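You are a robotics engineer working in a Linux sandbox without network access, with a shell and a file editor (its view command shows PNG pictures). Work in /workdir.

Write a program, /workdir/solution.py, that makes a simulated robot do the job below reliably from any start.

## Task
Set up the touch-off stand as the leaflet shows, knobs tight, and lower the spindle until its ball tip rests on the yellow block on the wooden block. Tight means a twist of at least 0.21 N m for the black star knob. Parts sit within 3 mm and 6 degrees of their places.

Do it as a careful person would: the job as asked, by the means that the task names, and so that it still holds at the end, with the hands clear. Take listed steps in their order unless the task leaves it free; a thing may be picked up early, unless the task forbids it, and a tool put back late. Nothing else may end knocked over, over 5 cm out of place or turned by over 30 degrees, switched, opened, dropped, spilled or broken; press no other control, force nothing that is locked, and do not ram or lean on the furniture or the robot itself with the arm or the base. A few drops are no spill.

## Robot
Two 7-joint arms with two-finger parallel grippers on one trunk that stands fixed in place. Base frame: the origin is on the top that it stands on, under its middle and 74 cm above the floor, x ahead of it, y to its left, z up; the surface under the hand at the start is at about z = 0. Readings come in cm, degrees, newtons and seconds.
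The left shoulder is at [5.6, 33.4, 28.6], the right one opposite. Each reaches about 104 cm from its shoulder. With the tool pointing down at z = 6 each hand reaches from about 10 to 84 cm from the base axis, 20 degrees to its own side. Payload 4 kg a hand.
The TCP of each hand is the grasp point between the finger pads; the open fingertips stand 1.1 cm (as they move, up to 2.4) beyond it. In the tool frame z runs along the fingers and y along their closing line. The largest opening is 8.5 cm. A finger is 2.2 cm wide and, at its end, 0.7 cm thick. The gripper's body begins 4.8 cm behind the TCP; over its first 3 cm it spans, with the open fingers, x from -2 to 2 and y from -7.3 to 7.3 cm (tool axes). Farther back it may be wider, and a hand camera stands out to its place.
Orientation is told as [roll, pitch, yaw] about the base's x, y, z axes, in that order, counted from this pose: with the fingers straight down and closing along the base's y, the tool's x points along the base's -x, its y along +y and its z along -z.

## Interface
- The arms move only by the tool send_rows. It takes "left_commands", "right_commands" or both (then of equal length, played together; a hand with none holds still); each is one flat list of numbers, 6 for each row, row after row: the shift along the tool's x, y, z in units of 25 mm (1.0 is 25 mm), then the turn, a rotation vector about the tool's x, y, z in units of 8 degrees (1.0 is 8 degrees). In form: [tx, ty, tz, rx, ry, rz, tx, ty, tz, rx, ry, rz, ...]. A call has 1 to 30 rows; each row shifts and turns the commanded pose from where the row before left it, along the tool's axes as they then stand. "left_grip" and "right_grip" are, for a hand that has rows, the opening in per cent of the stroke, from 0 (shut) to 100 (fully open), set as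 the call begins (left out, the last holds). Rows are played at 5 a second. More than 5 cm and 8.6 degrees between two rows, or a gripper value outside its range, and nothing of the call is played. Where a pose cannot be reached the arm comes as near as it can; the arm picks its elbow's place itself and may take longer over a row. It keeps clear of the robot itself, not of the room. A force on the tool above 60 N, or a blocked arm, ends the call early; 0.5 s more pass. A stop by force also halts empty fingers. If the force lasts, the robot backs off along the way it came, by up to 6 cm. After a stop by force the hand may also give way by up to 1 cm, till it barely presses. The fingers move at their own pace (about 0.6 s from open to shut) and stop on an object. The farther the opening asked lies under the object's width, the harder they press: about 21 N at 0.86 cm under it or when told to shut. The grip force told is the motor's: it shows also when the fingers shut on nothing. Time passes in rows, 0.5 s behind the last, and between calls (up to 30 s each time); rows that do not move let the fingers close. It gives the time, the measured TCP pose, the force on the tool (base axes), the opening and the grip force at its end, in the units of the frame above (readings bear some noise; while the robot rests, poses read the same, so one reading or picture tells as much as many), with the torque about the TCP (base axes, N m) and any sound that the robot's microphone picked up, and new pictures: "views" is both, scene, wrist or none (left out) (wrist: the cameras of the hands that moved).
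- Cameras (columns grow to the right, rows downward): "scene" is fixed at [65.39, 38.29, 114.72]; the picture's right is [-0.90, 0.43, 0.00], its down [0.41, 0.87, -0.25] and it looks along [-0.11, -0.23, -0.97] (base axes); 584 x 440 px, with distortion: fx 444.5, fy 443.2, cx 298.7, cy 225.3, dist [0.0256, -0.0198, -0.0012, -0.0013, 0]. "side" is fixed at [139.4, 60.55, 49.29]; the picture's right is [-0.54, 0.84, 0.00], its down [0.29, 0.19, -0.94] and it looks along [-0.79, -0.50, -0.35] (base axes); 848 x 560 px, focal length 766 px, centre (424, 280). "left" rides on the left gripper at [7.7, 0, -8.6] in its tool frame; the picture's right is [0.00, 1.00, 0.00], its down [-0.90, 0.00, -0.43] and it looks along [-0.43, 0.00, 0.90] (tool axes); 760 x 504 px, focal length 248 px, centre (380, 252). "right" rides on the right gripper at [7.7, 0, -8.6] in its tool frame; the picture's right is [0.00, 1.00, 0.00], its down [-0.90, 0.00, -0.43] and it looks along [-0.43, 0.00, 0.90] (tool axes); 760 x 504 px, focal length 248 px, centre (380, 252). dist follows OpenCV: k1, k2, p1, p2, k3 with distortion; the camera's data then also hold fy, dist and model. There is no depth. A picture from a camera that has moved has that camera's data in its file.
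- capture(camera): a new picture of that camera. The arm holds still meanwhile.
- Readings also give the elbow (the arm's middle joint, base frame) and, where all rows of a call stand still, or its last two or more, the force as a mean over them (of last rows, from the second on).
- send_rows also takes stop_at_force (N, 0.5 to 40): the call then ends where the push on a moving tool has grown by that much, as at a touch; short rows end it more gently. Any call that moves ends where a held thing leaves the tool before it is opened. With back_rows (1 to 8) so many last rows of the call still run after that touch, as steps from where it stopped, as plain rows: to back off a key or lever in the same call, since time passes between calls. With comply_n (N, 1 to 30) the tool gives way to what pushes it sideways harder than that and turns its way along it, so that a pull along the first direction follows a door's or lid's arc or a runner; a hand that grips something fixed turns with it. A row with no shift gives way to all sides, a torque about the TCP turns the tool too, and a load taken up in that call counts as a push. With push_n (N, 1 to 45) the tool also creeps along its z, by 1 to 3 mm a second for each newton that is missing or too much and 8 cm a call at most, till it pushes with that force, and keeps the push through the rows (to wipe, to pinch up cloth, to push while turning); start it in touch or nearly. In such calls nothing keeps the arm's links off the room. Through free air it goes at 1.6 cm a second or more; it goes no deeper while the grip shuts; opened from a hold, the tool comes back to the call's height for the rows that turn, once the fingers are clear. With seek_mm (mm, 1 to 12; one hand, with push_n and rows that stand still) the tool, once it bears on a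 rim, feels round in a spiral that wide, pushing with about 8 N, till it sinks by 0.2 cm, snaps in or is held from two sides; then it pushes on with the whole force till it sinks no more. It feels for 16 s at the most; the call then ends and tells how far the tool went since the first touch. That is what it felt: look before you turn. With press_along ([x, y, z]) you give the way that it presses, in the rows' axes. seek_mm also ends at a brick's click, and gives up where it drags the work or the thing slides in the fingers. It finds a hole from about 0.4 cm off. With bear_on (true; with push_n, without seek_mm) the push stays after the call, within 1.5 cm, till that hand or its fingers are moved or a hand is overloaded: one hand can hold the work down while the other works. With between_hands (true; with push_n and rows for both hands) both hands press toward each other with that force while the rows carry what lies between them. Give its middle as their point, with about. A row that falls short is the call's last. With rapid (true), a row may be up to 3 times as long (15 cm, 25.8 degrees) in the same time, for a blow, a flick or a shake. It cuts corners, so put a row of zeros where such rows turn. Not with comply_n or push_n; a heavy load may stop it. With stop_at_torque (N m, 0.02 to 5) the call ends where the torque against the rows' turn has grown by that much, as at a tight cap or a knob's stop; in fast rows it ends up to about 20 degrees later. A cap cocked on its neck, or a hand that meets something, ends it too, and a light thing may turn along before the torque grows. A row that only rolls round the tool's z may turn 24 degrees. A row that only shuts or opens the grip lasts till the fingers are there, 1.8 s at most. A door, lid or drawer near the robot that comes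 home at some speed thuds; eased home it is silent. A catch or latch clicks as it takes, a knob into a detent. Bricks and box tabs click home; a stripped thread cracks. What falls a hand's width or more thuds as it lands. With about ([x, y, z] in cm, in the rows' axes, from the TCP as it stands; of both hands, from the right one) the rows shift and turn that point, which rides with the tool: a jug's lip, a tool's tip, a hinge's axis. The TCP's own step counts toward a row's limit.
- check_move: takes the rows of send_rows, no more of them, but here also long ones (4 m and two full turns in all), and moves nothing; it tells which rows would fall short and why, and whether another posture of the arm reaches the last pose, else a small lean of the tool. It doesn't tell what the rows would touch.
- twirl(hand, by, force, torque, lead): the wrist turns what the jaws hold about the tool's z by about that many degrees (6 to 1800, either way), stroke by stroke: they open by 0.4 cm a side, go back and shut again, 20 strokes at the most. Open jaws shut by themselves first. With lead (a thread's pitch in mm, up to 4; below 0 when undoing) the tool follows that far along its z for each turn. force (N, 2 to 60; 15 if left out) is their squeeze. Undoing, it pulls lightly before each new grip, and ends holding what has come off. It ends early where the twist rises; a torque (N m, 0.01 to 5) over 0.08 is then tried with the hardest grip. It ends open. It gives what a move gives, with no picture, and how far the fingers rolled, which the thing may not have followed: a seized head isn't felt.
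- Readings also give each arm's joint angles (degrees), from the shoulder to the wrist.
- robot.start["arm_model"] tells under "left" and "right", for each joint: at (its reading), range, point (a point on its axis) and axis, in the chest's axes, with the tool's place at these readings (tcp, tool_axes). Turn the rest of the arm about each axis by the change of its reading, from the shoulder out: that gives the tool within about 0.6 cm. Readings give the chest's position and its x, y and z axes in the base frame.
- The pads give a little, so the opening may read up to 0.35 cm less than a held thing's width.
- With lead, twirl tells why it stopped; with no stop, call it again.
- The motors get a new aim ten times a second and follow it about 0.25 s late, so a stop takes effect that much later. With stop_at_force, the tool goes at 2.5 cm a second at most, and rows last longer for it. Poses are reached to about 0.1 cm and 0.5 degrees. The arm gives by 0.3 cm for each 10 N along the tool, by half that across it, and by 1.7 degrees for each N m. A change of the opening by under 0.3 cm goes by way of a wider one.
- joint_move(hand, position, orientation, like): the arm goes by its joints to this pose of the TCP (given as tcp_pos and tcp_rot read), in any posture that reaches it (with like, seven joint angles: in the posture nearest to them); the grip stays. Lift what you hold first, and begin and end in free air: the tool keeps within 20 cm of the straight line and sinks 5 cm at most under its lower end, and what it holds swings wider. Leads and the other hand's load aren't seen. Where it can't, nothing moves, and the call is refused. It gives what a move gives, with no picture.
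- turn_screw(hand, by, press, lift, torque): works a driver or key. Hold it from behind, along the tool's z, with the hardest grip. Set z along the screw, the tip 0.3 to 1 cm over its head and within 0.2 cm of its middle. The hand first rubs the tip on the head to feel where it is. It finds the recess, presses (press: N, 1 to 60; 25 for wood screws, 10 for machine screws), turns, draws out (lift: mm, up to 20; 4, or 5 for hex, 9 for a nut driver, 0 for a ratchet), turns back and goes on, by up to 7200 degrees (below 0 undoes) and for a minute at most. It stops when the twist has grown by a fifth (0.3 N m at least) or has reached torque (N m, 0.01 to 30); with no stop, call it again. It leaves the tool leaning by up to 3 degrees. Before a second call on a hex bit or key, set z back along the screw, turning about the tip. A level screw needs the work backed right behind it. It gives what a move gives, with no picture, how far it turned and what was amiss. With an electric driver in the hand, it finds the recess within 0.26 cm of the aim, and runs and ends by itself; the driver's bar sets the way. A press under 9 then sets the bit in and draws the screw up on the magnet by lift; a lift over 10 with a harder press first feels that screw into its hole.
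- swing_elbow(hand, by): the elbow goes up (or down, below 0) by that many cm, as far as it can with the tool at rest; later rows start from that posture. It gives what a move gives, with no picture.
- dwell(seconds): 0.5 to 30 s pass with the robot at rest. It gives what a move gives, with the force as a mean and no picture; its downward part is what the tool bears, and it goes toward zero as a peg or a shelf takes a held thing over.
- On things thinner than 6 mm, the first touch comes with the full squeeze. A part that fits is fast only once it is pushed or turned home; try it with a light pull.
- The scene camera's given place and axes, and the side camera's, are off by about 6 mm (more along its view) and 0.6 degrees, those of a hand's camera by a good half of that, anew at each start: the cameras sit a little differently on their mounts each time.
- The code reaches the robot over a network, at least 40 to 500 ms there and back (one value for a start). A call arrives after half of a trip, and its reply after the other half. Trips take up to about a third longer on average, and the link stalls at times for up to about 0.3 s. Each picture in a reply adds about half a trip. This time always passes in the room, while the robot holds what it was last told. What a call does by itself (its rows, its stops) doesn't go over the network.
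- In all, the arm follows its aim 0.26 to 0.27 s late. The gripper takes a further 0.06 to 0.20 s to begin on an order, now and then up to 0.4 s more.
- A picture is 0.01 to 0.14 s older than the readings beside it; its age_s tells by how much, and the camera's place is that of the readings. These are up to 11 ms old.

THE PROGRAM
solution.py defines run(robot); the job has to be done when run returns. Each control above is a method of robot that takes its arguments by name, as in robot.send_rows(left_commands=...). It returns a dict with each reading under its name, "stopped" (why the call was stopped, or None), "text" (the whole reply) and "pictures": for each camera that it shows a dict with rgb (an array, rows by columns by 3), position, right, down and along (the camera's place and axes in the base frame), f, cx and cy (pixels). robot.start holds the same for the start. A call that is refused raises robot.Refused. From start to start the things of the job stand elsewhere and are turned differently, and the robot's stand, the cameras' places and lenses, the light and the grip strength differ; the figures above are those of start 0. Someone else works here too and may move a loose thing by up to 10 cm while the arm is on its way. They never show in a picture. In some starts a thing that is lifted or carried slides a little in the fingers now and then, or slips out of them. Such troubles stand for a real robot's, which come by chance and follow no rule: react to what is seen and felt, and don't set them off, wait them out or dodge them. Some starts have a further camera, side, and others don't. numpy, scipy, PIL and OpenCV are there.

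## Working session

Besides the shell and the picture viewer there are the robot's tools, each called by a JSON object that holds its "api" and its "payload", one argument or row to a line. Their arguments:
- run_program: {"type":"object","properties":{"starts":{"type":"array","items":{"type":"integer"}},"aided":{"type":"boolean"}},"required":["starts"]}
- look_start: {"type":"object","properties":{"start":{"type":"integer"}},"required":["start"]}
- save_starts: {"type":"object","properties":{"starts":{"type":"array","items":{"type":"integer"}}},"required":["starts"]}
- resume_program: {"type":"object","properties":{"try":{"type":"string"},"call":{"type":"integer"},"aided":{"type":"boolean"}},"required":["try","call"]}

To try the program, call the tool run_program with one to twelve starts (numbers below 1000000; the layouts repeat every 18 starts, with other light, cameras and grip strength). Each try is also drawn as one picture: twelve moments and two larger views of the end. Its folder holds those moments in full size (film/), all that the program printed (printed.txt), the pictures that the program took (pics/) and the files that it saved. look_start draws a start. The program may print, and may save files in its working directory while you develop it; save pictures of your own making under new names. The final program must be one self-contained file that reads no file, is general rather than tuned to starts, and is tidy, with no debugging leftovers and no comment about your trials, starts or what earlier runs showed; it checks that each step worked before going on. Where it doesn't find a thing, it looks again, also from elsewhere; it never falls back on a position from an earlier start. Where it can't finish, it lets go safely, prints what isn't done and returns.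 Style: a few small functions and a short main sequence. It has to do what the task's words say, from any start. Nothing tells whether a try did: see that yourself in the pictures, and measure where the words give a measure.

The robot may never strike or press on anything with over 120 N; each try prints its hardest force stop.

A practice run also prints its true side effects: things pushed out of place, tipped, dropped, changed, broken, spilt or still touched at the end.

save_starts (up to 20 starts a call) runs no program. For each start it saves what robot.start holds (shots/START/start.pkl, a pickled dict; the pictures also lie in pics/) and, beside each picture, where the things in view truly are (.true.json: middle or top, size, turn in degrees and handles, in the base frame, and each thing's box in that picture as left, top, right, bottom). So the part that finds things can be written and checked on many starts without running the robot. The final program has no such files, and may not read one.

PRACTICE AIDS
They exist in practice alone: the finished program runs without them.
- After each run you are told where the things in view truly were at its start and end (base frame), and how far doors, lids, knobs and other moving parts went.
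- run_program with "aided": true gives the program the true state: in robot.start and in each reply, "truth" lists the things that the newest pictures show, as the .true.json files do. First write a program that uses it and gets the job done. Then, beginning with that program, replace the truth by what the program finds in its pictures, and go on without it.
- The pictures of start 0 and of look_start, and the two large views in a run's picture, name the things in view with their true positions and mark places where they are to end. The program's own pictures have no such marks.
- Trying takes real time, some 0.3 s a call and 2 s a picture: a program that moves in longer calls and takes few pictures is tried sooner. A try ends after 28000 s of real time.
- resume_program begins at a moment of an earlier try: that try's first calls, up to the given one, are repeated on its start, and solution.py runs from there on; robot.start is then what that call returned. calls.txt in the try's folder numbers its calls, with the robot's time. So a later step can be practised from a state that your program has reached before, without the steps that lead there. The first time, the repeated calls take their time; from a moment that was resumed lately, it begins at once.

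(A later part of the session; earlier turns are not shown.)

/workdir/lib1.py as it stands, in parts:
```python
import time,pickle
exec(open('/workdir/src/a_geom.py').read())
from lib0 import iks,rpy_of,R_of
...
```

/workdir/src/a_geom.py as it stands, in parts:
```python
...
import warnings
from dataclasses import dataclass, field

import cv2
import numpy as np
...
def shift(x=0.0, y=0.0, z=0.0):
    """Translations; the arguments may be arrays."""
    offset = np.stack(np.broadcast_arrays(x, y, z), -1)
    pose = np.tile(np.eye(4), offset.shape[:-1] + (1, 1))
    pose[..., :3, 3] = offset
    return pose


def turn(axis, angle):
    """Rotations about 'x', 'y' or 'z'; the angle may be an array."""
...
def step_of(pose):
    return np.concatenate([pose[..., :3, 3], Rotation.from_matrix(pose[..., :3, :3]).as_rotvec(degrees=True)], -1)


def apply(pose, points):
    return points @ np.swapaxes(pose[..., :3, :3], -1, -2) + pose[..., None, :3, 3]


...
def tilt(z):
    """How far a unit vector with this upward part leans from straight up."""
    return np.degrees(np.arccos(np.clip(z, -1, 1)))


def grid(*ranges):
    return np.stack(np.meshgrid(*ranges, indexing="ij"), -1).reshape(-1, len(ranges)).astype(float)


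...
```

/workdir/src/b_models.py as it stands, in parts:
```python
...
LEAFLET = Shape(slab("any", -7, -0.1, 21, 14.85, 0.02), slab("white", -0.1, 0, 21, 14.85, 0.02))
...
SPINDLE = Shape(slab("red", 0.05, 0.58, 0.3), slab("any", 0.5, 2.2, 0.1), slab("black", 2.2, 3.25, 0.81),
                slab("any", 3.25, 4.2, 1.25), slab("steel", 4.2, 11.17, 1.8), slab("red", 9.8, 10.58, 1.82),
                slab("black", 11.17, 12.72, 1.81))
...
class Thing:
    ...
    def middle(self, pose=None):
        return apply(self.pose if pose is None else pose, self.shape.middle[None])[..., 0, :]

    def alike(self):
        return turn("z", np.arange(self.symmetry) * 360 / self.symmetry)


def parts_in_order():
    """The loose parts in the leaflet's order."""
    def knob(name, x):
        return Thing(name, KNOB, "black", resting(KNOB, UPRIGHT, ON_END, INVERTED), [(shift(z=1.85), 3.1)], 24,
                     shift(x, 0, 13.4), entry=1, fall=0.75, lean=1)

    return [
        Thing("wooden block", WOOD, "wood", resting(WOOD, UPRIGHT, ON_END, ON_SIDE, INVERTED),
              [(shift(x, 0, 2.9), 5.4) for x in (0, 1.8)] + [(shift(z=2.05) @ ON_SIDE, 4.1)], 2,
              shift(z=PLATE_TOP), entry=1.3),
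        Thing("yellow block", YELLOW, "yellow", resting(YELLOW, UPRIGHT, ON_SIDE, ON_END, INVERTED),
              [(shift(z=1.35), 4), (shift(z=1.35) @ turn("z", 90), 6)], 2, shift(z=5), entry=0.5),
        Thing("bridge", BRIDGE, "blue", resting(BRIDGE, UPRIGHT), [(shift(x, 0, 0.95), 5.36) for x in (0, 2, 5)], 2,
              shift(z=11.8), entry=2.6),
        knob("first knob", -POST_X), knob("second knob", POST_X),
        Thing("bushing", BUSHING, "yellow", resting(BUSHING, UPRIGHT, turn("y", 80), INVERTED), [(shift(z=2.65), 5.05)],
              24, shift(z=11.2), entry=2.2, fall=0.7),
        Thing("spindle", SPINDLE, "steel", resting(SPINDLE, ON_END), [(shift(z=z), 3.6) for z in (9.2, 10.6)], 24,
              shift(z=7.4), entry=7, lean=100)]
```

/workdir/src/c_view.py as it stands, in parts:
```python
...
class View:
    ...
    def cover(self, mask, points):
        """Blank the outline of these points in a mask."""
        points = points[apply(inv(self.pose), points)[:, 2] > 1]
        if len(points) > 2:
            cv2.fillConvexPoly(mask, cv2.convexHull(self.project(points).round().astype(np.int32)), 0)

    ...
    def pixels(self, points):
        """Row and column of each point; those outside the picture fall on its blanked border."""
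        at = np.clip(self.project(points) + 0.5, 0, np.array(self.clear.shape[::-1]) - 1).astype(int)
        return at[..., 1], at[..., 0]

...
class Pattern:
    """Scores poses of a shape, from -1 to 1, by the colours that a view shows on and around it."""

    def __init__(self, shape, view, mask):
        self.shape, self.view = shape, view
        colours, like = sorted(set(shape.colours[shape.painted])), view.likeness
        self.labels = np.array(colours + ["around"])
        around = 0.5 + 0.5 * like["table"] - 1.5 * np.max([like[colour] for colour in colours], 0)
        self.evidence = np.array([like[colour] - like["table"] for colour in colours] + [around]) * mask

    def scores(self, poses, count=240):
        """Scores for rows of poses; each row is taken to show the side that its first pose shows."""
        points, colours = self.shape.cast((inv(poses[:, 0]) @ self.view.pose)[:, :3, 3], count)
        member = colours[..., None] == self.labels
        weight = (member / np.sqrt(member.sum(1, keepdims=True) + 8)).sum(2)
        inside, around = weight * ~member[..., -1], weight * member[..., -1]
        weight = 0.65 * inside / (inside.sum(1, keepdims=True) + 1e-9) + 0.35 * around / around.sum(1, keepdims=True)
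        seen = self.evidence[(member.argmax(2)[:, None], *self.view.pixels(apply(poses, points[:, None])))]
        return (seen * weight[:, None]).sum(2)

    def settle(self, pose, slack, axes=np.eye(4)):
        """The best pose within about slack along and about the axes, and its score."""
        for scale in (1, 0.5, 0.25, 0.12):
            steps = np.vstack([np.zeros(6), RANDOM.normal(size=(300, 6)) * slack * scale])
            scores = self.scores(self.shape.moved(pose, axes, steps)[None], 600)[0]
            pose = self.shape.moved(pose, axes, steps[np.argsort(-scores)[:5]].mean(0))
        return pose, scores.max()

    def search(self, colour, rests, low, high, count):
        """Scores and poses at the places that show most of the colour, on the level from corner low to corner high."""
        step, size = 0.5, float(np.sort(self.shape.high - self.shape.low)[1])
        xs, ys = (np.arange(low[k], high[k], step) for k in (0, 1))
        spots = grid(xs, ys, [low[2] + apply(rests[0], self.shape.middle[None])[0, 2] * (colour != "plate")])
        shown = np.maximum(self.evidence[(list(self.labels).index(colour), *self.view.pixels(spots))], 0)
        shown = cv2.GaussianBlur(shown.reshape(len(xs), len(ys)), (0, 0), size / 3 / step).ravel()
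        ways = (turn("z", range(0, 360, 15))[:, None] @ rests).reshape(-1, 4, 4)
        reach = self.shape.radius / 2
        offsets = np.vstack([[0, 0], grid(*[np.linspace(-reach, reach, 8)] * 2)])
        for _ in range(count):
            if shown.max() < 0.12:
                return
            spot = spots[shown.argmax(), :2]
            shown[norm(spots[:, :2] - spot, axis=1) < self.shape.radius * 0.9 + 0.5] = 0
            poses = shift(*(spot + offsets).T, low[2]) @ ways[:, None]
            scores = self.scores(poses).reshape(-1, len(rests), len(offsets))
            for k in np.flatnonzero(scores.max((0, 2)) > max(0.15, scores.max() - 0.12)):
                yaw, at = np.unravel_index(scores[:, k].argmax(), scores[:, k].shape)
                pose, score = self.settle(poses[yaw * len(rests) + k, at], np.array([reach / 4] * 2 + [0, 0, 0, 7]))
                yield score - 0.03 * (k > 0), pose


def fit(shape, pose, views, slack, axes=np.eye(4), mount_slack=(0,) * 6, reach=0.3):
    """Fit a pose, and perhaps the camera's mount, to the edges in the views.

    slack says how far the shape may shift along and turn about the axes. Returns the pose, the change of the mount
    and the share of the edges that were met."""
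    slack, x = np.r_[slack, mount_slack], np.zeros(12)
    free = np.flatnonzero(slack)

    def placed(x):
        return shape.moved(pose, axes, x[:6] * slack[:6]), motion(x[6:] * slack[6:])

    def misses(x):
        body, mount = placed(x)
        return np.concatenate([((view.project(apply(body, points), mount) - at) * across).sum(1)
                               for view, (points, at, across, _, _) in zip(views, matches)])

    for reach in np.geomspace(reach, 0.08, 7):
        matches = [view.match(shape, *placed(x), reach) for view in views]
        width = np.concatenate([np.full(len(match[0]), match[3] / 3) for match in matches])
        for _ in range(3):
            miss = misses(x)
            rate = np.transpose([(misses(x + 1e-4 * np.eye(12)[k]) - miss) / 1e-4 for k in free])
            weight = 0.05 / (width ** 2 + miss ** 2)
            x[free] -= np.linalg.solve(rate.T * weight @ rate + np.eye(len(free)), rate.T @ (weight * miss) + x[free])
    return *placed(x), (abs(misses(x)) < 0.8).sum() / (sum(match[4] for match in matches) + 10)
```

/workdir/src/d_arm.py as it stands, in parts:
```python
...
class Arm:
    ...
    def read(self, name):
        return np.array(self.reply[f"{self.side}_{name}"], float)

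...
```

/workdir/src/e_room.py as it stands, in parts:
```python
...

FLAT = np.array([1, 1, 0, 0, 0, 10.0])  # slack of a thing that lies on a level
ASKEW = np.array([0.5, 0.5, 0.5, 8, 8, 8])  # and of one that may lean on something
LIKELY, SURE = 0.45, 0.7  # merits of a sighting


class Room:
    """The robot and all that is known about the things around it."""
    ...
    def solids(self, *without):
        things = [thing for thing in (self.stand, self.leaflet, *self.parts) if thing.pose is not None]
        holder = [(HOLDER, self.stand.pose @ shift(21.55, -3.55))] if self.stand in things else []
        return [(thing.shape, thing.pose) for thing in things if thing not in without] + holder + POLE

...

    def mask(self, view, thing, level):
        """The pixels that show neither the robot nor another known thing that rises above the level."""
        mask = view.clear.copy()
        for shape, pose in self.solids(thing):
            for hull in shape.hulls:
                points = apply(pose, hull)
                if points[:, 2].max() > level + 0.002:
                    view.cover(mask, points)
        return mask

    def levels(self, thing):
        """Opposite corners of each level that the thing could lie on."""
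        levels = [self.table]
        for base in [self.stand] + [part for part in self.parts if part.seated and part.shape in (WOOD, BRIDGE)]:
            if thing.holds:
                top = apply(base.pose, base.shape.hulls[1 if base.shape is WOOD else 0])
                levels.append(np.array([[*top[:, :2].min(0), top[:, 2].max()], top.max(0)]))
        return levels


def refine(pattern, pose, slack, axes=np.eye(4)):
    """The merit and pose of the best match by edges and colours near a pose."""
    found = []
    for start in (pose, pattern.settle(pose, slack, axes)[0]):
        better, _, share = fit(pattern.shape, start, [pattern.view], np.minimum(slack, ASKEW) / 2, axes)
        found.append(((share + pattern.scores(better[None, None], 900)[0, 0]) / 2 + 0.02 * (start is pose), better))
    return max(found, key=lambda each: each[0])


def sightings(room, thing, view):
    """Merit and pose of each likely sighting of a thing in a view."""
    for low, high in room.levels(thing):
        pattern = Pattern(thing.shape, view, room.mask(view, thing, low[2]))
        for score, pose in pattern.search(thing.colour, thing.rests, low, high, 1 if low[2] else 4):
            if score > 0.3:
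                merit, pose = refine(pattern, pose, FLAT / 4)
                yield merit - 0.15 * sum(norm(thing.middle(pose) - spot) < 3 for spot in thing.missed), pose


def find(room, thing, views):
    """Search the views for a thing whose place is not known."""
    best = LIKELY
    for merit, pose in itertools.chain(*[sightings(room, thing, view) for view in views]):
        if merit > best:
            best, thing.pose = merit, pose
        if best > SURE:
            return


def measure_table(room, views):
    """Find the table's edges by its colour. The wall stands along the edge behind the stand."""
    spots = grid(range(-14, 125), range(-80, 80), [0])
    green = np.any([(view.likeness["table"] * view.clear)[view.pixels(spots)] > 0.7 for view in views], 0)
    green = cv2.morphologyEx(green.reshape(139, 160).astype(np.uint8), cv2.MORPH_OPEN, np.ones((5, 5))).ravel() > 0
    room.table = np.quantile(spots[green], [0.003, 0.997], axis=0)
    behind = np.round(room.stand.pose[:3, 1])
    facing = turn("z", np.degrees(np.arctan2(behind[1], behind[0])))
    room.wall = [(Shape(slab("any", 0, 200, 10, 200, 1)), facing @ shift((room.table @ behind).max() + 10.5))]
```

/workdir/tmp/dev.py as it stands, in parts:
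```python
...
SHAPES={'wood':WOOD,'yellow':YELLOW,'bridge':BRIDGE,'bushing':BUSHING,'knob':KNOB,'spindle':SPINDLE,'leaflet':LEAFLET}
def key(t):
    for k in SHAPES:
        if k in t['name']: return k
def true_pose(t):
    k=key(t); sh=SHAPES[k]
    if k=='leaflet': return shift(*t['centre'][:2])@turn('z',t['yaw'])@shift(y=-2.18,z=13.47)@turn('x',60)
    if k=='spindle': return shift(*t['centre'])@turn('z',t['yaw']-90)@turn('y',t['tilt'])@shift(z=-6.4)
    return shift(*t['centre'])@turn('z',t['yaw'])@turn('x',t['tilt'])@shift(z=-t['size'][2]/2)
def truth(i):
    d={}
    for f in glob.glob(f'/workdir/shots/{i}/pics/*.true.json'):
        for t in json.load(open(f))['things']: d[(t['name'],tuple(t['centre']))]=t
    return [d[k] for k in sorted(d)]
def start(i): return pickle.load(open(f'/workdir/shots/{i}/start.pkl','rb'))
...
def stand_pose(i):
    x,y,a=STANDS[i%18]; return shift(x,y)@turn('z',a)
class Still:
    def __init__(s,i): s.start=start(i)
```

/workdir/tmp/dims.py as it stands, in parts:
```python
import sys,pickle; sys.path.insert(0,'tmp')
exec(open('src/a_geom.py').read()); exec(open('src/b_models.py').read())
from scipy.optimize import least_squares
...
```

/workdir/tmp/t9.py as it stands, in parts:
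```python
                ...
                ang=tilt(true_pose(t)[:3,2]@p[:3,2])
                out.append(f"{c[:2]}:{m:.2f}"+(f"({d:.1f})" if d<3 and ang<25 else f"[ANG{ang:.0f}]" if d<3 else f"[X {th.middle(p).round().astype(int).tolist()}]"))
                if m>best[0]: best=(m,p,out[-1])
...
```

View /workdir/tmp/a.png

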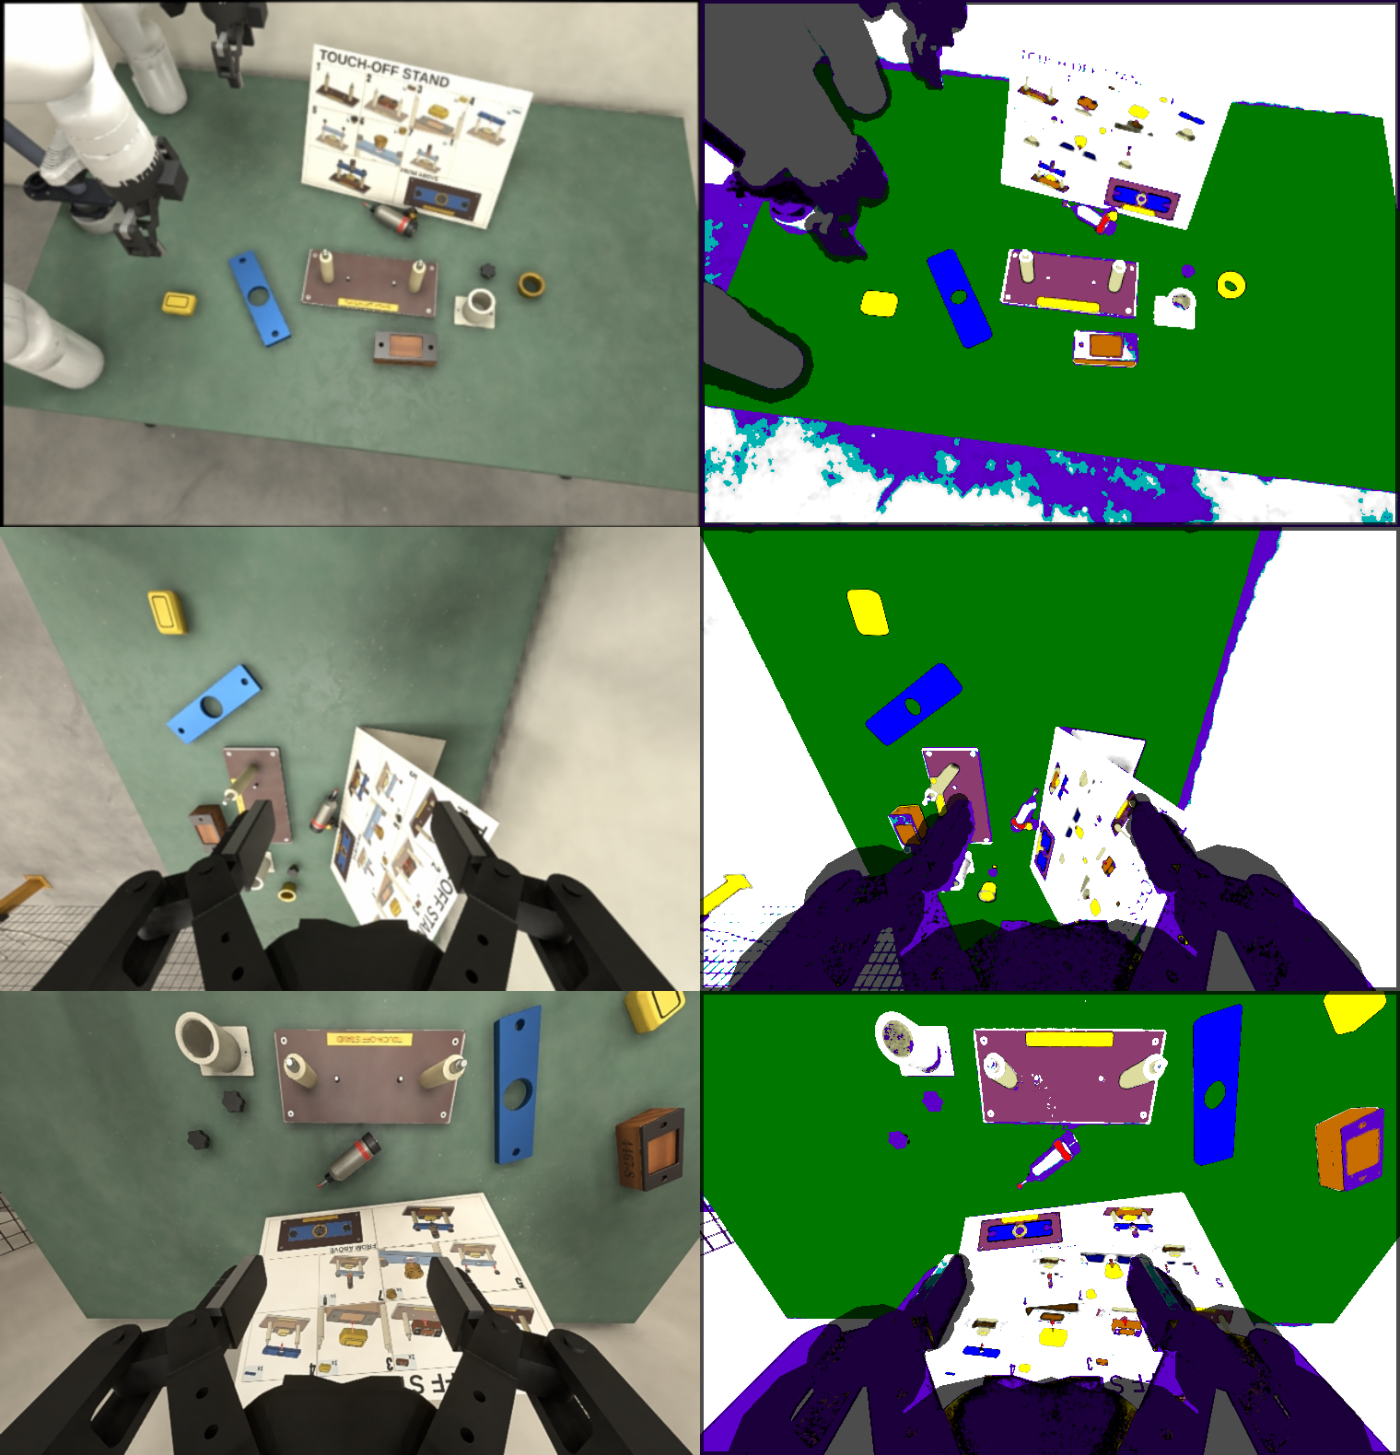

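```bash
cd /workdir; python - <<'E'
s=open('src/c_view.py').read()
s=s.replace('''        around = 0.5 + 0.5 * like["table"] - 1.5 * np.max([like[colour] for colour in colours], 0)
        self.evidence = np.array([like[colour] - like["table"] for colour in colours] + [around]) * mask
''','''        ground = np.max([like[colour] for colour in ("table", "plate", "blue") if colour not in colours], 0)
        around = ground - np.max([like[colour] for colour in colours], 0)
        self.evidence = np.array([like[colour] - ground for colour in colours] + [around]) * mask
''')
a=s.index('    def search(self'); b=s.index('def fit(')
s=s[:a]+'''    def spots(self, colour, low, high, count):
        """The places that show most of the colour, on the level from corner low to corner high."""
        xs, ys = (np.arange(low[k], high[k], 0.5) for k in (0, 1))
        spots = grid(xs, ys, [low[2]])
        shown = np.maximum(self.evidence[(list(self.labels).index(colour), *self.view.pixels(spots))], 0)
        blur = float(np.sort(self.shape.high - self.shape.low)[1]) / 1.5
        shown = cv2.GaussianBlur(shown.reshape(len(xs), len(ys)), (0, 0), blur, borderType=cv2.BORDER_CONSTANT).ravel()
        for _ in range(count):
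            if shown.max() > 0.06:
                yield spots[shown.argmax(), :2]
                shown[norm(spots - spots[shown.argmax()], axis=1) < self.shape.radius + 1] = 0

    def search(self, rests, spots, level):
        """Scores and poses of the ways to lie on a level that suit each of the spots best."""
        ways = (turn("z", range(0, 360, 15))[:, None] @ rests).reshape(-1, 4, 4)
        reach = self.shape.radius / 2
        offsets = np.vstack([[0, 0], grid(*[np.linspace(-reach, reach, 8)] * 2)])
        for spot in spots:
            poses = shift(*(spot + offsets).T, level) @ ways[:, None]
            scores = self.scores(poses).reshape(-1, len(rests), len(offsets))
            for k in np.flatnonzero(scores.max((0, 2)) > max(0.2, scores.max() - 0.15)):
                yaw, at = np.unravel_index(scores[:, k].argmax(), scores[:, k].shape)
                yield self.settle(poses[yaw * len(rests) + k, at], np.array([reach / 4] * 2 + [0, 0, 0, 7]))


'''+s[b:]
s=s.replace('''"""The best pose within about slack along and about the axes, and its score."""''','''"""The score and the best pose within about slack along and about the axes."""''').replace("        return pose, scores.max()\n","        return scores.max(), pose\n")
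open('src/c_view.py','w').write(s)
s=open('src/b_models.py').read()
s=s.replace('SPINDLE, "steel"','SPINDLE, "red"')
open('src/b_models.py','w').write(s)
s=open('src/e_room.py').read()
a=s.index('    def mask(self'); b=s.index('    def levels(')
s=s[:a]+'''    def mask(self, view, thing, level):
        """The pixels over the table that show neither the robot nor another known thing that rises above the level."""
        beyond = np.ones_like(view.clear)
        view.cover(beyond, grid(*np.linspace(*self.table, 30).T[:2], [0]))
        mask = view.clear * (1 - beyond)
        for shape, pose in self.solids(thing):
            for hull in shape.hulls:
                points = apply(pose, hull)
                if points[:, 2].max() > level + 0.002:
                    view.cover(mask, points)
        return mask

'''+s[b:]
a=s.index('def refine('); b=s.index('def measure_table')
s=s[:a]+'''def refine(pattern, pose, slack, axes=np.eye(4)):
    """Fit a pose to the edges in the pattern's view. Returns its merit, by edges and colours, and the pose."""
    pose, _, share = fit(pattern.shape, pose, [pattern.view], slack, axes)
    return (share + pattern.scores(pose[None, None], 900)[0, 0]) / 2, pose


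def sightings(room, thing, view):
    """Merit and pose of the likeliest sightings of a thing in a view."""
    for low, high in room.levels(thing):
        pattern = Pattern(thing.shape, view, room.mask(view, thing, low[2]))
        raised = [0, 0, thing.middle(thing.rests[0])[2] * (thing is not room.stand)]
        spots = pattern.spots(thing.colour, low + raised, high, 1 if low[2] else 3)
        found = [(score - thing.doubt(pose), pose) for score, pose in pattern.search(thing.rests, spots, low[2])]
        for score, pose in sorted(found, key=lambda each: -each[0])[:2]:
            if score > 0.3:
                merit, pose = refine(pattern, pose, FLAT)
                yield merit - thing.doubt(pose), pose


def find(room, thing, views):
    """Search the views for a thing whose place is not known."""
    best = LIKELY
    for view in views:
        for merit, pose in sightings(room, thing, view):
            if merit > best:
                best, thing.pose = merit, pose
        if best > SURE:
            return


'''+s[b:]
s=s.replace("FLAT = np.array([1, 1, 0, 0, 0, 10.0])","FLAT = np.array([0.3, 0.3, 0, 0, 0, 3])")
open('src/e_room.py','w').write(s)
s=open('src/b_models.py').read()
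s=s.replace('''    def alike(self):''','''    def doubt(self, pose):
        return 0.15 * sum(norm(self.middle(pose) - spot) < 3 for spot in self.missed)

    def alike(self):''')
open('src/b_models.py','w').write(s)
E
(python tmp/t9.py 0 1 2 3 > tmp/o1.txt 2>&1 & python tmp/t9.py 8 9 11 14 > tmp/o2.txt 2>&1; wait); cat tmp/o1.txt tmp/o2.txt
```

```text
0 stand [ 1.9  0.4  0.   0.   0.  -1. ] table [-14. -44. 119.  43.] 2.2
    leaflet     MISS 3s sc:0.25[X [53, -12, 12]] sc:0.33[X [60, -16, 12]] le:0.35[X [47, 0, 12]] le:0.34[X [22, -6, 12]] ri:0.27[X [47, -24, 12]] si:0.18[X [80, -12, 12]] si:0.27[X [53, -6, 12]]
    wooden bloc ok 9s sc:0.74(1.3) le:0.74(0.9) le:0.64[ANG180] ri:0.60(0.5) ri:0.59(0.6) si:0.83(0.8) si:0.83(0.8)
    yellow bloc WRONG 13s sc:0.64[ANG90] sc:0.76[ANG180] le:0.83[ANG180] le:0.59[ANG90] le:0.38[X [51, 15, 3]] ri:0.65[ANG90] ri:0.68[ANG90] ri:0.26[X [52, 14, 3]] si:0.84[ANG180] si:0.62[ANG90] si:0.65[X [32, 0, 3]] si:0.62[X [33, 0, 3]]
    bridge      ok 3s sc:0.87(1.5) sc:0.87(1.6) le:0.74(1.5) le:0.70(1.4) ri:0.91(0.4) ri:0.91(0.5) si:0.96(0.3) si:0.96(0.3)
    bushing     ok 10s sc:0.76(2.4) sc:0.64[ANG180] le:0.89(0.9) le:0.61[ANG180] ri:0.38[X [55, -30, 2]] ri:0.42[X [89, 15, 2]] ri:0.26[X [53, 14, 4]] si:0.87(1.4) si:0.87(1.4) si:0.68[X [33, 1, 4]]
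    spindle     WRONG 2s sc:0.72[ANG178] le:0.51(2.7) ri:0.73[ANG180] si:0.66[ANG180]
    first knob  ok 11s sc:0.52[X [14, -28, 1]] sc:0.44[X [23, 24, 1]] le:0.19[X [106, 39, 2]] le:0.18[X [108, 36, 2]] le:0.36[X [60, 4, 3]] le:0.28[X [60, 4, 3]] ri:0.30[X [114, 34, 2]] ri:0.37[X [99, 27, 2]] si:0.64(2.1) si:0.54(1.9)
    second knob ok 10s sc:0.52[X [14, -28, 1]] sc:0.46[X [23, 24, 2]] le:0.18[X [108, 36, 2]] le:0.18[X [107, 39, 2]] le:0.35[X [59, 4, 3]] le:0.31[X [59, 4, 3]] ri:0.30[X [114, 34, 2]] ri:0.36[X [98, 27, 2]] si:0.55(1.8)
1 stand [ 0.2  0.1 -0.   0.   0.   0.1] table [-14. -43. 119.  43.] 2.1
    leaflet     MISS 4s sc:0.28[X [53, -8, 12]] sc:0.28[X [52, -7, 12]] le:0.24[X [55, -4, 12]] ri:0.26[X [48, -18, 12]] ri:0.25[X [56, -15, 12]]
    wooden bloc ok 10s le:0.63(0.4) le:0.57[ANG180] ri:0.55(1.1) ri:0.52[ANG180] si:0.76(0.4) si:0.76(0.4)
    yellow bloc WRONG 13s sc:0.74[ANG180] sc:0.53[ANG90] le:0.82[ANG180] le:0.69[ANG90] ri:0.54[X [61, -33, 2]] ri:0.45[X [61, -34, 1]] si:0.77[ANG180] si:0.72[ANG90]
    bridge      ok 2s sc:0.90(0.5) sc:0.90(0.5) ri:0.83(0.6) ri:0.82(0.6) si:0.96(0.2) si:0.96(0.2)
    bushing     ok 12s sc:0.80(0.9) sc:0.68[ANG180] le:0.43[ANG80] le:0.32[X [69, -36, 2]] le:0.44[X [48, 14, 4]] ri:0.43[X [61, -33, 2]] ri:0.36[X [62, -34, 2]] si:0.86(0.9) si:0.88(0.8)
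    spindle     WRONG 1s sc:0.40[ANG173] le:0.71[ANG178] ri:0.47(2.6) si:0.46[ANG167]
    first knob  ok 9s sc:0.70(0.6) sc:0.65(0.8) le:0.30[X [104, 19, 2]] le:0.23[X [107, 2, 2]] ri:0.23[X [107, 22, 2]] ri:0.27[X [98, 24, 2]] si:0.38[X [66, -28, 2]] si:0.38[X [67, -25, 2]]
    second knob ok 10s sc:0.63(0.8) sc:0.55[X [44, -15, 1]] le:0.30[X [104, 19, 2]] le:0.26[X [107, 3, 2]] ri:0.23[X [107, 22, 2]] ri:0.18[X [103, 25, 2]] si:0.38[X [66, -28, 2]] si:0.37[X [67, -25, 2]]
2 stand [-0.3 -0.2  0.   0.   0.   0.1] table [-14. -43. 120.  42.] 1.5
    leaflet     ok 3s sc:0.58[X [48, -27, 12]] sc:0.56[X [46, -27, 12]] ri:0.63(0.2) si:0.27[X [46, -11, 12]] si:-0.08[X [87, 10, 12]]
    wooden bloc ok 6s sc:0.71(0.6) le:0.58(0.4) le:0.42[ANG90] si:0.76(0.8) si:0.76(0.8)
    yellow bloc WRONG 11s sc:0.78[ANG180] sc:0.72[ANG90] le:0.86[ANG180] le:0.66[ANG90] ri:0.93[ANG180] ri:0.67[ANG90] si:0.82[ANG180] si:0.76[X [36, 22, 1]]
    bridge      ok 3s sc:0.86(0.9) sc:0.85(0.9) le:0.88(0.4) le:0.87(0.4) ri:0.62(0.5) si:0.92(0.5) si:0.92(0.5)
    bushing     ok 9s sc:0.75(0.5) sc:0.67[ANG180] le:0.59(0.5) le:0.42[ANG180] ri:0.90(0.2) ri:0.63[ANG80] si:0.86(1.3) si:0.86(1.2)
    spindle     ok 2s sc:0.75(0.5) le:0.48[X [63, -3, 2]] ri:0.71(0.2) si:0.71(1.1)
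    first knob  ok 9s sc:0.65(0.3) sc:0.52(0.5) le:0.24[X [110, 2, 2]] le:0.21[X [115, -5, 2]] ri:0.24[X [104, 25, 2]] ri:0.22[X [109, 31, 2]] si:0.68(1.7) si:0.50(1.5)
    second knob ok 8s sc:0.62(0.3) sc:0.46(0.4) le:0.24[X [110, 2, 2]] le:0.20[X [114, -5, 2]] ri:0.23[X [105, 25, 2]] ri:0.21[X [109, 31, 2]] si:0.48(1.5) si:0.32[X [63, -25, 2]]
3 stand [ 0.2 -0.2  0.   0.   0.   0. ] table [ -9. -44. 124.  42.] 1.1
    leaflet     MISS 4s sc:0.44[X [61, 7, 12]] sc:0.38[X [66, 14, 12]] le:0.42[X [54, 18, 12]] ri:0.11[X [40, -5, 12]] ri:0.21[X [46, -1, 12]] si:0.32[X [34, -1, 12]] si:0.31[X [82, -10, 12]]
    wooden bloc ok 14s sc:0.74(0.4) sc:0.47[X [54, -34, 6]] le:0.83(0.5) le:0.83(0.5) ri:0.79(0.5) ri:0.73[ANG180] si:0.82(0.6) si:0.64[ANG180]
    yellow bloc WRONG 12s sc:0.76[ANG180] sc:0.59[ANG90] le:0.87[ANG180] le:0.73[ANG90] ri:0.92[ANG180] ri:0.71[ANG90] si:0.70[X [58, -24, 1]] si:0.70[X [58, -24, 1]] si:0.67[X [56, -1, 3]] si:0.61[X [57, -2, 3]]
    bridge      ok 3s sc:0.91(0.3) sc:0.91(0.4) le:0.90(0.6) le:0.90(0.6) ri:0.94(0.5) ri:0.93(0.5) si:0.93(0.3) si:0.94(0.3)
    bushing     ok 9s sc:0.77(0.5) sc:0.68[ANG180] le:0.68[ANG80] le:0.73[ANG80] ri:0.84(0.5) ri:0.65[ANG180] si:0.81(0.4) si:0.81(0.4)
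    spindle     ok 1s sc:0.73(0.5) ri:0.51[X [73, -20, 2]] si:0.62(0.4)
    first knob  ok 10s sc:0.69(0.4) sc:0.64(0.5) le:0.22[X [114, -34, 2]] le:0.23[X [109, -3, 2]] le:0.28[X [61, -17, 3]] le:0.30[X [61, -16, 3]] ri:0.22[X [104, 8, 2]] ri:0.23[X [98, 5, 2]] si:0.65(0.2) si:0.65(0.3)
    second knob ok 11s sc:0.65(0.5) sc:0.25[X [40, -44, 1]] le:0.22[X [114, -34, 2]] le:0.23[X [109, -3, 2]] le:0.27[X [61, -17, 3]] le:0.30[X [61, -16, 3]] ri:0.27[X [101, 4, 2]] ri:0.23[X [98, 5, 2]] si:0.65(0.3) si:0.50[X [65, 15, 2]]
8 stand [-0.3  0.   0.   0.   0.  -0.9] table [ -8. -42. 124.  43.] 1.6
    leaflet     MISS 3s sc:0.06[X [54, 5, 12]] le:0.41[X [61, 23, 12]] le:0.19[X [53, 16, 12]] si:0.29[X [67, -2, 12]] si:0.32[X [62, -1, 12]]
    wooden bloc ok 8s sc:0.79(0.5) le:0.57(0.9) le:0.56(0.9) ri:0.72(1.0) ri:0.72(1.0) si:0.82(0.5) si:0.82(0.5)
    yellow bloc WRONG 12s sc:0.77[ANG180] sc:0.64[ANG90] le:0.88[ANG180] le:0.71[ANG90] ri:0.88[ANG180] ri:0.67[X [94, -6, 1]] ri:0.33[X [62, -15, 3]] si:0.81[ANG180] si:0.78[ANG180]
    bridge      ok 3s sc:0.88(0.4) sc:0.88(0.4) le:0.86(0.7) le:0.85(0.7) ri:0.77(0.3) ri:0.81(0.3) si:0.89(1.1) si:0.90(1.2)
    bushing     ok 9s sc:0.79(0.8) sc:0.67[ANG180] le:0.70(0.5) le:0.63[ANG80] ri:0.79(1.3) ri:0.65[ANG80] si:0.88(0.7) si:0.61[ANG80]
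    spindle     WRONG 1s sc:0.44[ANG172] le:0.54[X [66, 5, 2]] si:0.54(1.0)
    first knob  ok 10s sc:0.60(0.6) le:0.23[X [110, -1, 2]] le:0.25[X [111, -27, 2]] ri:0.39[X [99, 19, 2]] ri:0.31[X [116, 26, 2]] si:0.70(0.8) si:0.34[X [11, 39, 2]]
    second knob ok 11s sc:0.45(0.3) le:0.22[X [110, -1, 2]] le:0.24[X [111, -27, 2]] ri:0.39[X [99, 19, 2]] ri:0.30[X [116, 27, 2]] si:0.38[X [80, 21, 2]] si:0.35[X [11, 39, 2]]
9 stand [ 0.2 -0.8  0.   0.   0.  -0.8] table [ -8. -67.  77.  74.] 2.0
    leaflet     MISS 3s sc:0.33[X [56, 12, 12]] sc:0.32[X [44, 22, 12]] le:0.33[X [55, 15, 12]] le:0.12[X [51, 17, 12]] ri:0.31[X [49, 13, 12]] ri:0.27[X [59, -10, 12]] si:0.28[X [42, 61, 12]] si:0.07[X [67, 18, 12]]
    wooden bloc ok 9s sc:0.72(0.3) sc:0.51[X [35, 52, 6]] le:0.72(0.3) ri:0.83(0.6) ri:0.83(0.6) si:0.81(1.1) si:0.81(1.1)
    yellow bloc WRONG 12s sc:0.31[X [9, -6, 2]] sc:0.32[X [10, -5, 3]] le:0.43[X [19, 44, 3]] le:0.32[X [74, -19, 2]] le:0.28[X [21, 4, 3]] ri:0.51[ANG180] ri:0.47[ANG90] ri:0.30[X [21, 7, 3]] si:0.82[ANG180] si:0.71[X [8, -7, 1]]
    bridge      ok 3s sc:0.85(0.6) sc:0.85(0.6) le:0.67(0.4) le:0.75(0.1) ri:0.95(0.2) ri:0.95(0.2) si:0.85(1.5) si:0.84(1.5)
    bushing     ok 7s sc:0.70(1.1) sc:0.52[ANG180] ri:0.46[X [61, 16, 2]] ri:0.39[X [48, -3, 2]] si:0.84(2.6) si:0.84(2.5)
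    spindle     ok 2s sc:0.74(0.9) le:0.71(0.5) ri:0.83(0.2) si:0.72(2.2) si:0.72(2.3)
    first knob  ok 9s sc:0.61(1.1) sc:0.53(1.1) le:0.56(0.8) le:0.44(0.9) ri:0.67(0.3) ri:0.49(0.4) si:0.37[X [62, 20, 2]] si:0.39[X [61, 21, 2]]
    second knob ok 9s sc:0.53(1.1) sc:0.50[X [55, -5, 1]] le:0.45(0.9) le:0.27[X [65, 55, 1]] ri:0.52(0.4) ri:0.53[X [67, -28, 2]] si:0.36[X [62, 20, 2]] si:0.38[X [61, 22, 2]]
11 stand [-0.1  0.1  0.   0.   0.  -0.4] table [ -7. -80.  78.  54.] 1.6
    leaflet     MISS 3s sc:0.40[X [54, -11, 12]] sc:0.35[X [55, -9, 12]] le:0.24[X [55, -11, 12]] le:0.16[X [52, 2, 12]] ri:0.34[X [58, -4, 12]] ri:0.31[X [53, -16, 12]] si:0.33[X [46, -37, 12]] si:0.37[X [41, -4, 12]]
    wooden bloc ok 9s sc:0.82(0.6) sc:0.50[X [19, 8, 6]] le:0.47(1.3) le:0.38[X [27, 7, 6]] si:0.82(0.8) si:0.81(0.8)
    yellow bloc WRONG 14s sc:0.74[ANG180] sc:0.68[ANG90] le:0.46[X [75, -54, 1]] le:0.45[X [74, -53, 2]] ri:0.60[X [71, -20, 2]] ri:0.56[X [71, -20, 1]] si:0.76[ANG180] si:0.76[ANG180]
    bridge      ok 3s sc:0.87(0.6) sc:0.87(0.6) le:0.89(0.8) le:0.88(0.8) ri:0.78(1.3) ri:0.77(1.3) si:0.97(0.5) si:0.97(0.5)
    bushing     WRONG 7s sc:0.34[X [67, -30, 2]] sc:0.41[X [46, -27, 2]] le:0.45[X [74, -53, 2]] le:0.49[X [73, -52, 2]] ri:0.41[X [70, -19, 2]] ri:0.37[X [71, -21, 2]] si:0.46(1.1)
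    spindle     ok 1s sc:0.69(0.6) si:0.59(1.0)
    first knob  ok 9s sc:0.40[X [-6, -26, 1]] sc:0.37[X [-6, -28, 1]] le:0.47(1.0) le:0.55(1.2) ri:0.70(0.2) ri:0.66(0.4) si:0.68(0.9) si:0.33[X [63, -6, 2]]
    second knob ok 9s sc:0.40[X [-6, -26, 1]] sc:0.42[X [-6, -28, 1]] le:0.51(0.9) le:0.45[ANG90] ri:0.65(0.4) si:0.62(0.7) si:0.34[X [63, -6, 2]]
14 stand [-0.1  0.8  0.   0.   0.  -0.3] table [ -6. -74.  77.  65.] 1.6
    leaflet     MISS 3s sc:0.40[X [47, -5, 12]] sc:0.38[X [49, -13, 12]] le:0.30[X [52, 1, 12]] le:0.19[ANG105] ri:0.38[X [45, -10, 12]] ri:0.18[X [38, 9, 12]] si:0.25[X [44, 32, 12]]
    wooden bloc ok 7s sc:0.83(0.8) ri:0.64(0.6) si:0.63(1.1) si:0.63(1.1)
    yellow bloc WRONG 11s sc:0.77[ANG180] sc:0.64[ANG90] le:0.49[X [61, -23, 2]] le:0.46[X [61, -22, 3]] ri:0.87[ANG180] ri:0.83[ANG90] ri:0.27[X [21, -8, 3]] ri:0.33[X [21, -3, 4]] si:0.83[ANG180] si:0.85(1.1)
    bridge      ok 3s sc:0.89(1.0) sc:0.89(1.0) le:0.75(0.3) ri:0.89(0.6) ri:0.89(0.6) si:0.90(1.0) si:0.90(1.0)
    bushing     ok 8s sc:0.78(0.7) sc:0.67[ANG180] le:0.39[X [61, -23, 2]] le:0.40[X [61, -24, 2]] ri:0.76(0.1) ri:0.62[ANG180] si:0.83(2.8) si:0.83(3.0)
    spindle     WRONG 2s sc:0.50(2.0) le:0.66[ANG180] ri:0.73[ANG180] si:0.57[ANG178]
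    first knob  ok 8s sc:0.57(0.8) sc:0.38[X [41, -20, 1]] ri:0.57(0.5) ri:0.51(0.1) si:0.36[X [49, 13, 2]] si:0.38[X [53, 13, 2]]
    second knob ok 7s sc:0.46[X [46, -12, 1]] sc:0.42[X [41, -20, 1]] ri:0.57(0.5) si:0.37[X [49, 13, 2]] si:0.38[X [53, 13, 2]]
```

```bash
cd /workdir; python - <<'E'
s=open('src/c_view.py').read()
a=s.index('        member = colours[..., None]'); b=s.index('    def settle(')
s=s[:a]+'''        member = colours[..., None] == self.labels
        weight = (member / np.sqrt(member.sum(1, keepdims=True) + 8)).sum(2)
        weight = np.stack([weight * ~member[..., -1], weight * member[..., -1]], -1)
        weight /= weight.sum(1, keepdims=True) + 1e-9
        at = self.view.pixels(apply(poses, points[:, None]))
        seen, shown = self.evidence[(member.argmax(2)[:, None], *at)] @ weight, self.mask[at] @ weight
        return seen / np.maximum(shown, self.least) @ [0.6, 0.4]

'''+s[b:]
s=s.replace('''    def __init__(self, shape, view, mask):
        self.shape, self.view = shape, view
''','''    def __init__(self, shape, view, mask):
        self.shape, self.view, self.mask = shape, view, mask
        self.least = 0.35 if shape is LEAFLET else 0.75  # the share that has to show for a full score
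''')
open('src/c_view.py','w').write(s)
s=open('src/b_models.py').read()
s=s.replace('''        return 0.15 * sum(norm(self.middle(pose) - spot) < 3 for spot in self.missed)
''','''        """How much less a sighting counts if it is an unusual one, or one that has misled before."""
        misled = sum(norm(self.middle(pose) - spot) < 3 for spot in self.missed)
        return 0.15 * misled + 0.1 * (pose[2, :3] @ self.rests[0, 2, :3] < 0.7)
''')
open('src/b_models.py','w').write(s)
s=open('tmp/t9.py').read()
s=s.replace("                out.append(","                if th.shape is SPINDLE: ang=min(ang,180-ang)\n                out.append(")
open('tmp/t9.py','w').write(s)
E
cat > tmp/t12.py <<'E'
exec(open('/workdir/tmp/dev.py').read())
for i in map(int,sys.argv[1:]):
    room=Room(Still(i)); pics=room.robot.start['pictures']
    views={c:room.view(c,pics[c]) for c in ('scene','left','right','side') if c in pics}
    find(room,room.stand,views.values()); measure_table(room,views.values())
    th=room.leaflet; T=true_pose([t for t in truth(i) if key(t)=='leaflet'][0]); out=[]
    for c,v in views.items():
        p=Pattern(LEAFLET,v,room.mask(v,th,0)); s,q=p.settle(T,FLAT*2); m,q=refine(p,q,FLAT)
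        out.append(f"{c[:2]}: true {s:.2f}/{m:.2f} found "+' '.join(f"{m:.2f}({norm(q[:3,3]-T[:3,3]):.0f})" for m,q in sightings(room,th,v)))
    print(i,' | '.join(out))
E
(python tmp/t12.py 0 1 2 3 4 5 6 7 8 > tmp/o1.txt 2>&1 & python tmp/t12.py 9 10 11 12 13 14 15 16 17 > tmp/o2.txt 2>&1; wait); cat tmp/o1.txt tmp/o2.txt
```

```text
0 sc: true 0.77/0.72 found 0.48(3) 0.39(24) | le: true 0.71/0.66 found 0.21(16) 0.05(32) | ri: true 0.86/0.63 found 0.64(1) 0.33(9) | si: true 0.60/0.65 found 0.27(48) 0.48(28)
1 sc: true 0.81/0.73 found 0.57(12) 0.47(21) | le: true 0.72/0.62 found 0.56(17) 0.31(23) | ri: true 0.85/0.66 found 0.67(0) 0.39(21) | si: true 0.71/0.56 found 0.47(61)
2 sc: true 0.87/0.82 found 0.60(25) 0.55(17) | le: true 0.77/0.62 found 0.54(25) 0.30(20) | ri: true 0.88/0.73 found 0.73(0) 0.34(25) | si: true 0.72/0.52 found 0.42(44) 0.14(29)
3 sc: true 0.82/0.78 found 0.45(19) 0.25(14) | le: true 0.83/0.60 found 0.36(15) | ri: true 0.75/0.69 found 0.53(12) 0.33(22) | si: true 0.70/0.70 found 0.57(31) 0.29(20)
4 sc: true 0.85/0.75 found 0.40(17) 0.22(8) | le: true 0.64/0.60 found 0.54(1) | ri: true 0.62/0.53 found 0.19(32) 0.29(21) | si: true 0.74/0.63 found 0.31(17) 0.10(19)
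5 sc: true 0.75/0.50 found 0.48(51) 0.58(16) | le: true 0.70/0.59 found 0.39(28) 0.24(11) | ri: true 0.80/0.68 found 0.30(30) 0.36(20) | si: true 0.65/0.55 found 0.41(38)
6 sc: true 0.83/0.75 found 0.55(21) 0.43(15) | le: true 0.86/0.66 found 0.49(32) 0.67(0) | ri: true 0.73/0.61 found 0.40(12) 0.27(15) | si: true 0.69/0.74 found 0.50(32)
7 sc: true 0.80/0.68 found 0.58(2) | le: true 0.82/0.57 found 0.09(25) 0.25(12) | ri: true 0.81/0.62 found 0.20(7) 0.40(16) | si: true 0.74/0.73 found 0.47(12) 0.32(18)
8 sc: true 0.79/0.81 found 0.32(18) 0.25(12) | le: true 0.81/0.58 found 0.28(21) 0.48(9) | ri: true 0.83/0.57 found 0.46(16) | si: true 0.59/0.59 found 0.38(19) 0.43(21)
9 sc: true 0.83/0.74 found 0.71(2) 0.40(5) | le: true 0.83/0.60 found 0.39(10) 0.37(15) | ri: true 0.80/0.82 found 0.48(26) 0.37(23) | si: true 0.77/0.45 found 0.54(55) 0.41(17)
10 sc: true 0.84/0.81 found 0.59(25) 0.53(18) | le: true 0.74/0.73 found 0.23(19) 0.02(12) | ri: true 0.77/0.72 found 0.44(2) 0.28(15) | si: true 0.70/0.62 found 0.25(64)
11 sc: true 0.88/0.76 found 0.76(1) 0.57(8) | le: true 0.80/0.56 found 0.46(15) | ri: true 0.79/0.64 found 0.53(1) 0.37(26) | si: true 0.81/0.65 found 0.30(19)
12 sc: true 0.88/0.74 found 0.75(0) 0.42(24) | le: true 0.69/0.70 found 0.12(31) 0.26(19) | ri: true 0.80/0.58 found 0.43(17) 0.30(27) | si: true 0.75/0.71 found 0.50(27) 0.30(59)
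13 sc: true 0.84/0.87 found 0.54(69) 0.43(14) | le: true 0.76/0.71 found 0.46(14) 0.39(15) | ri: true 0.82/0.61 found 0.68(1) 0.36(24) | si: true 0.43/0.41 found 0.16(28) 0.33(32)
14 sc: true 0.78/0.75 found 0.49(17) 0.45(10) | le: true 0.80/0.55 found 0.27(15) | ri: true 0.78/0.69 found 0.32(15) 0.09(16) | si: true 0.76/0.54 found 0.39(18) 0.15(55)
15 sc: true 0.84/0.77 found 0.77(0) 0.36(22) | le: true 0.83/0.59 found 0.48(16) 0.45(5) | ri: true 0.81/0.80 found 0.67(0) 0.45(34) | si: true 0.73/0.57 found 0.30(32) 0.44(16)
16 sc: true 0.83/0.71 found 0.49(17) 0.39(20) | le: true 0.83/0.82 found 0.82(1) 0.06(9) | ri: true 0.75/0.67 found 0.37(21) | si: true 0.56/0.51 found 0.53(31) 0.26(30)
17 sc: true 0.83/0.83 found 0.55(3) 0.46(17) | le: true 0.38/0.43 found 0.20(23) | ri: true 0.85/0.72 found 0.44(23) 0.49(1) | si: true 0.69/0.70 found 0.33(30) 0.02(25)
```

```bash
cd /workdir; python - <<'E'
s=open('src/e_room.py').read()
s=s.replace('''def measure_table(''','''def find_leaflet(room, views):
    """The leaflet stands somewhere behind the stand; all views vote on where."""
    places = np.vstack([[0, 28], grid(range(-22, 23, 2), range(16, 43, 2))])
    poses = room.stand.pose @ shift(*places.T) @ turn("z", range(-40, 41, 5))[:, None] @ room.leaflet.rests
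    patterns = [Pattern(LEAFLET, view, room.mask(view, room.leaflet, 0)) for view in views]
    votes = np.mean([pattern.scores(poses, 500) for pattern in patterns], 0)
    best = poses.reshape(-1, 4, 4)[votes.argmax()]
    merit, pose = max((refine(pattern, pattern.settle(best, FLAT * 2)[1], FLAT) for pattern in patterns), key=MERIT)
    room.leaflet.pose = pose if merit > LIKELY else None


def measure_table(''')
s=s.replace("LIKELY, SURE = 0.45, 0.7  # merits of a sighting\n","LIKELY, SURE = 0.45, 0.7  # merits of a sighting\nMERIT = itemgetter(0)\n")
s=s.replace("sorted(found, key=lambda each: -each[0])[:2]","sorted(found, key=MERIT)[-2:]")
open('src/e_room.py','w').write(s)
s=open('src/a_geom.py').read()
s=s.replace("from dataclasses import dataclass, field\n","from dataclasses import dataclass, field\nfrom operator import itemgetter\n")
open('src/a_geom.py','w').write(s)
E
cat > tmp/t13.py <<'E'
exec(open('/workdir/tmp/dev.py').read())
for i in map(int,sys.argv[1:]):
    t0=time.time()
    room=Room(Still(i)); pics=room.robot.start['pictures']
    views=[room.view(c,pics[c]) for c in ('scene','left','right','side') if c in pics and (c!='side' or i>=18)]
    find(room,room.stand,views); measure_table(room,views); find_leaflet(room,views)
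    T=truth(i)
    e=None if room.leaflet.pose is None else (room.leaflet.pose-true_pose([t for t in T if key(t)=='leaflet'][0]))[:2,[3,0]].T.ravel().round(2)
    print(i,'stand',step_of(inv(stand_pose(i))@room.stand.pose)[[0,1,5]].round(1),'table',room.table[:,:2].ravel(),'leaflet',e,end=' ')
    for th in sorted(room.parts,key=lambda p:p.shape is KNOB):
        find(room,th,views)
        if th.pose is None: print(th.name[:4],'MISS',end=' '); continue
        t=min([t for t in T if SHAPES[key(t)] is th.shape],key=lambda t:norm(th.middle(true_pose(t))-th.middle())); d=norm(th.middle(true_pose(t))-th.middle()); ang=tilt(true_pose(t)[:3,2]@th.pose[:3,2])
        if th.shape is SPINDLE: ang=min(ang,180-ang)
        if d>3 or ang>25: print(th.name[:4],'WRONG',th.middle().round(),round(ang),end=' ')
    print(round(time.time()-t0),flush=True)
E
(python tmp/t13.py 0 1 2 3 4 5 6 7 8 18 19 20 21 22 23 24 25 26 > tmp/o1.txt 2>&1 & python tmp/t13.py 9 10 11 12 13 14 15 16 17 27 28 29 30 31 32 33 34 35 > tmp/o2.txt 2>&1; wait); cat tmp/o1.txt tmp/o2.txt
```

```text
Still running in the background as job /tmp/bash_jobs.1000/0764424f4160 (pid 2672).
```

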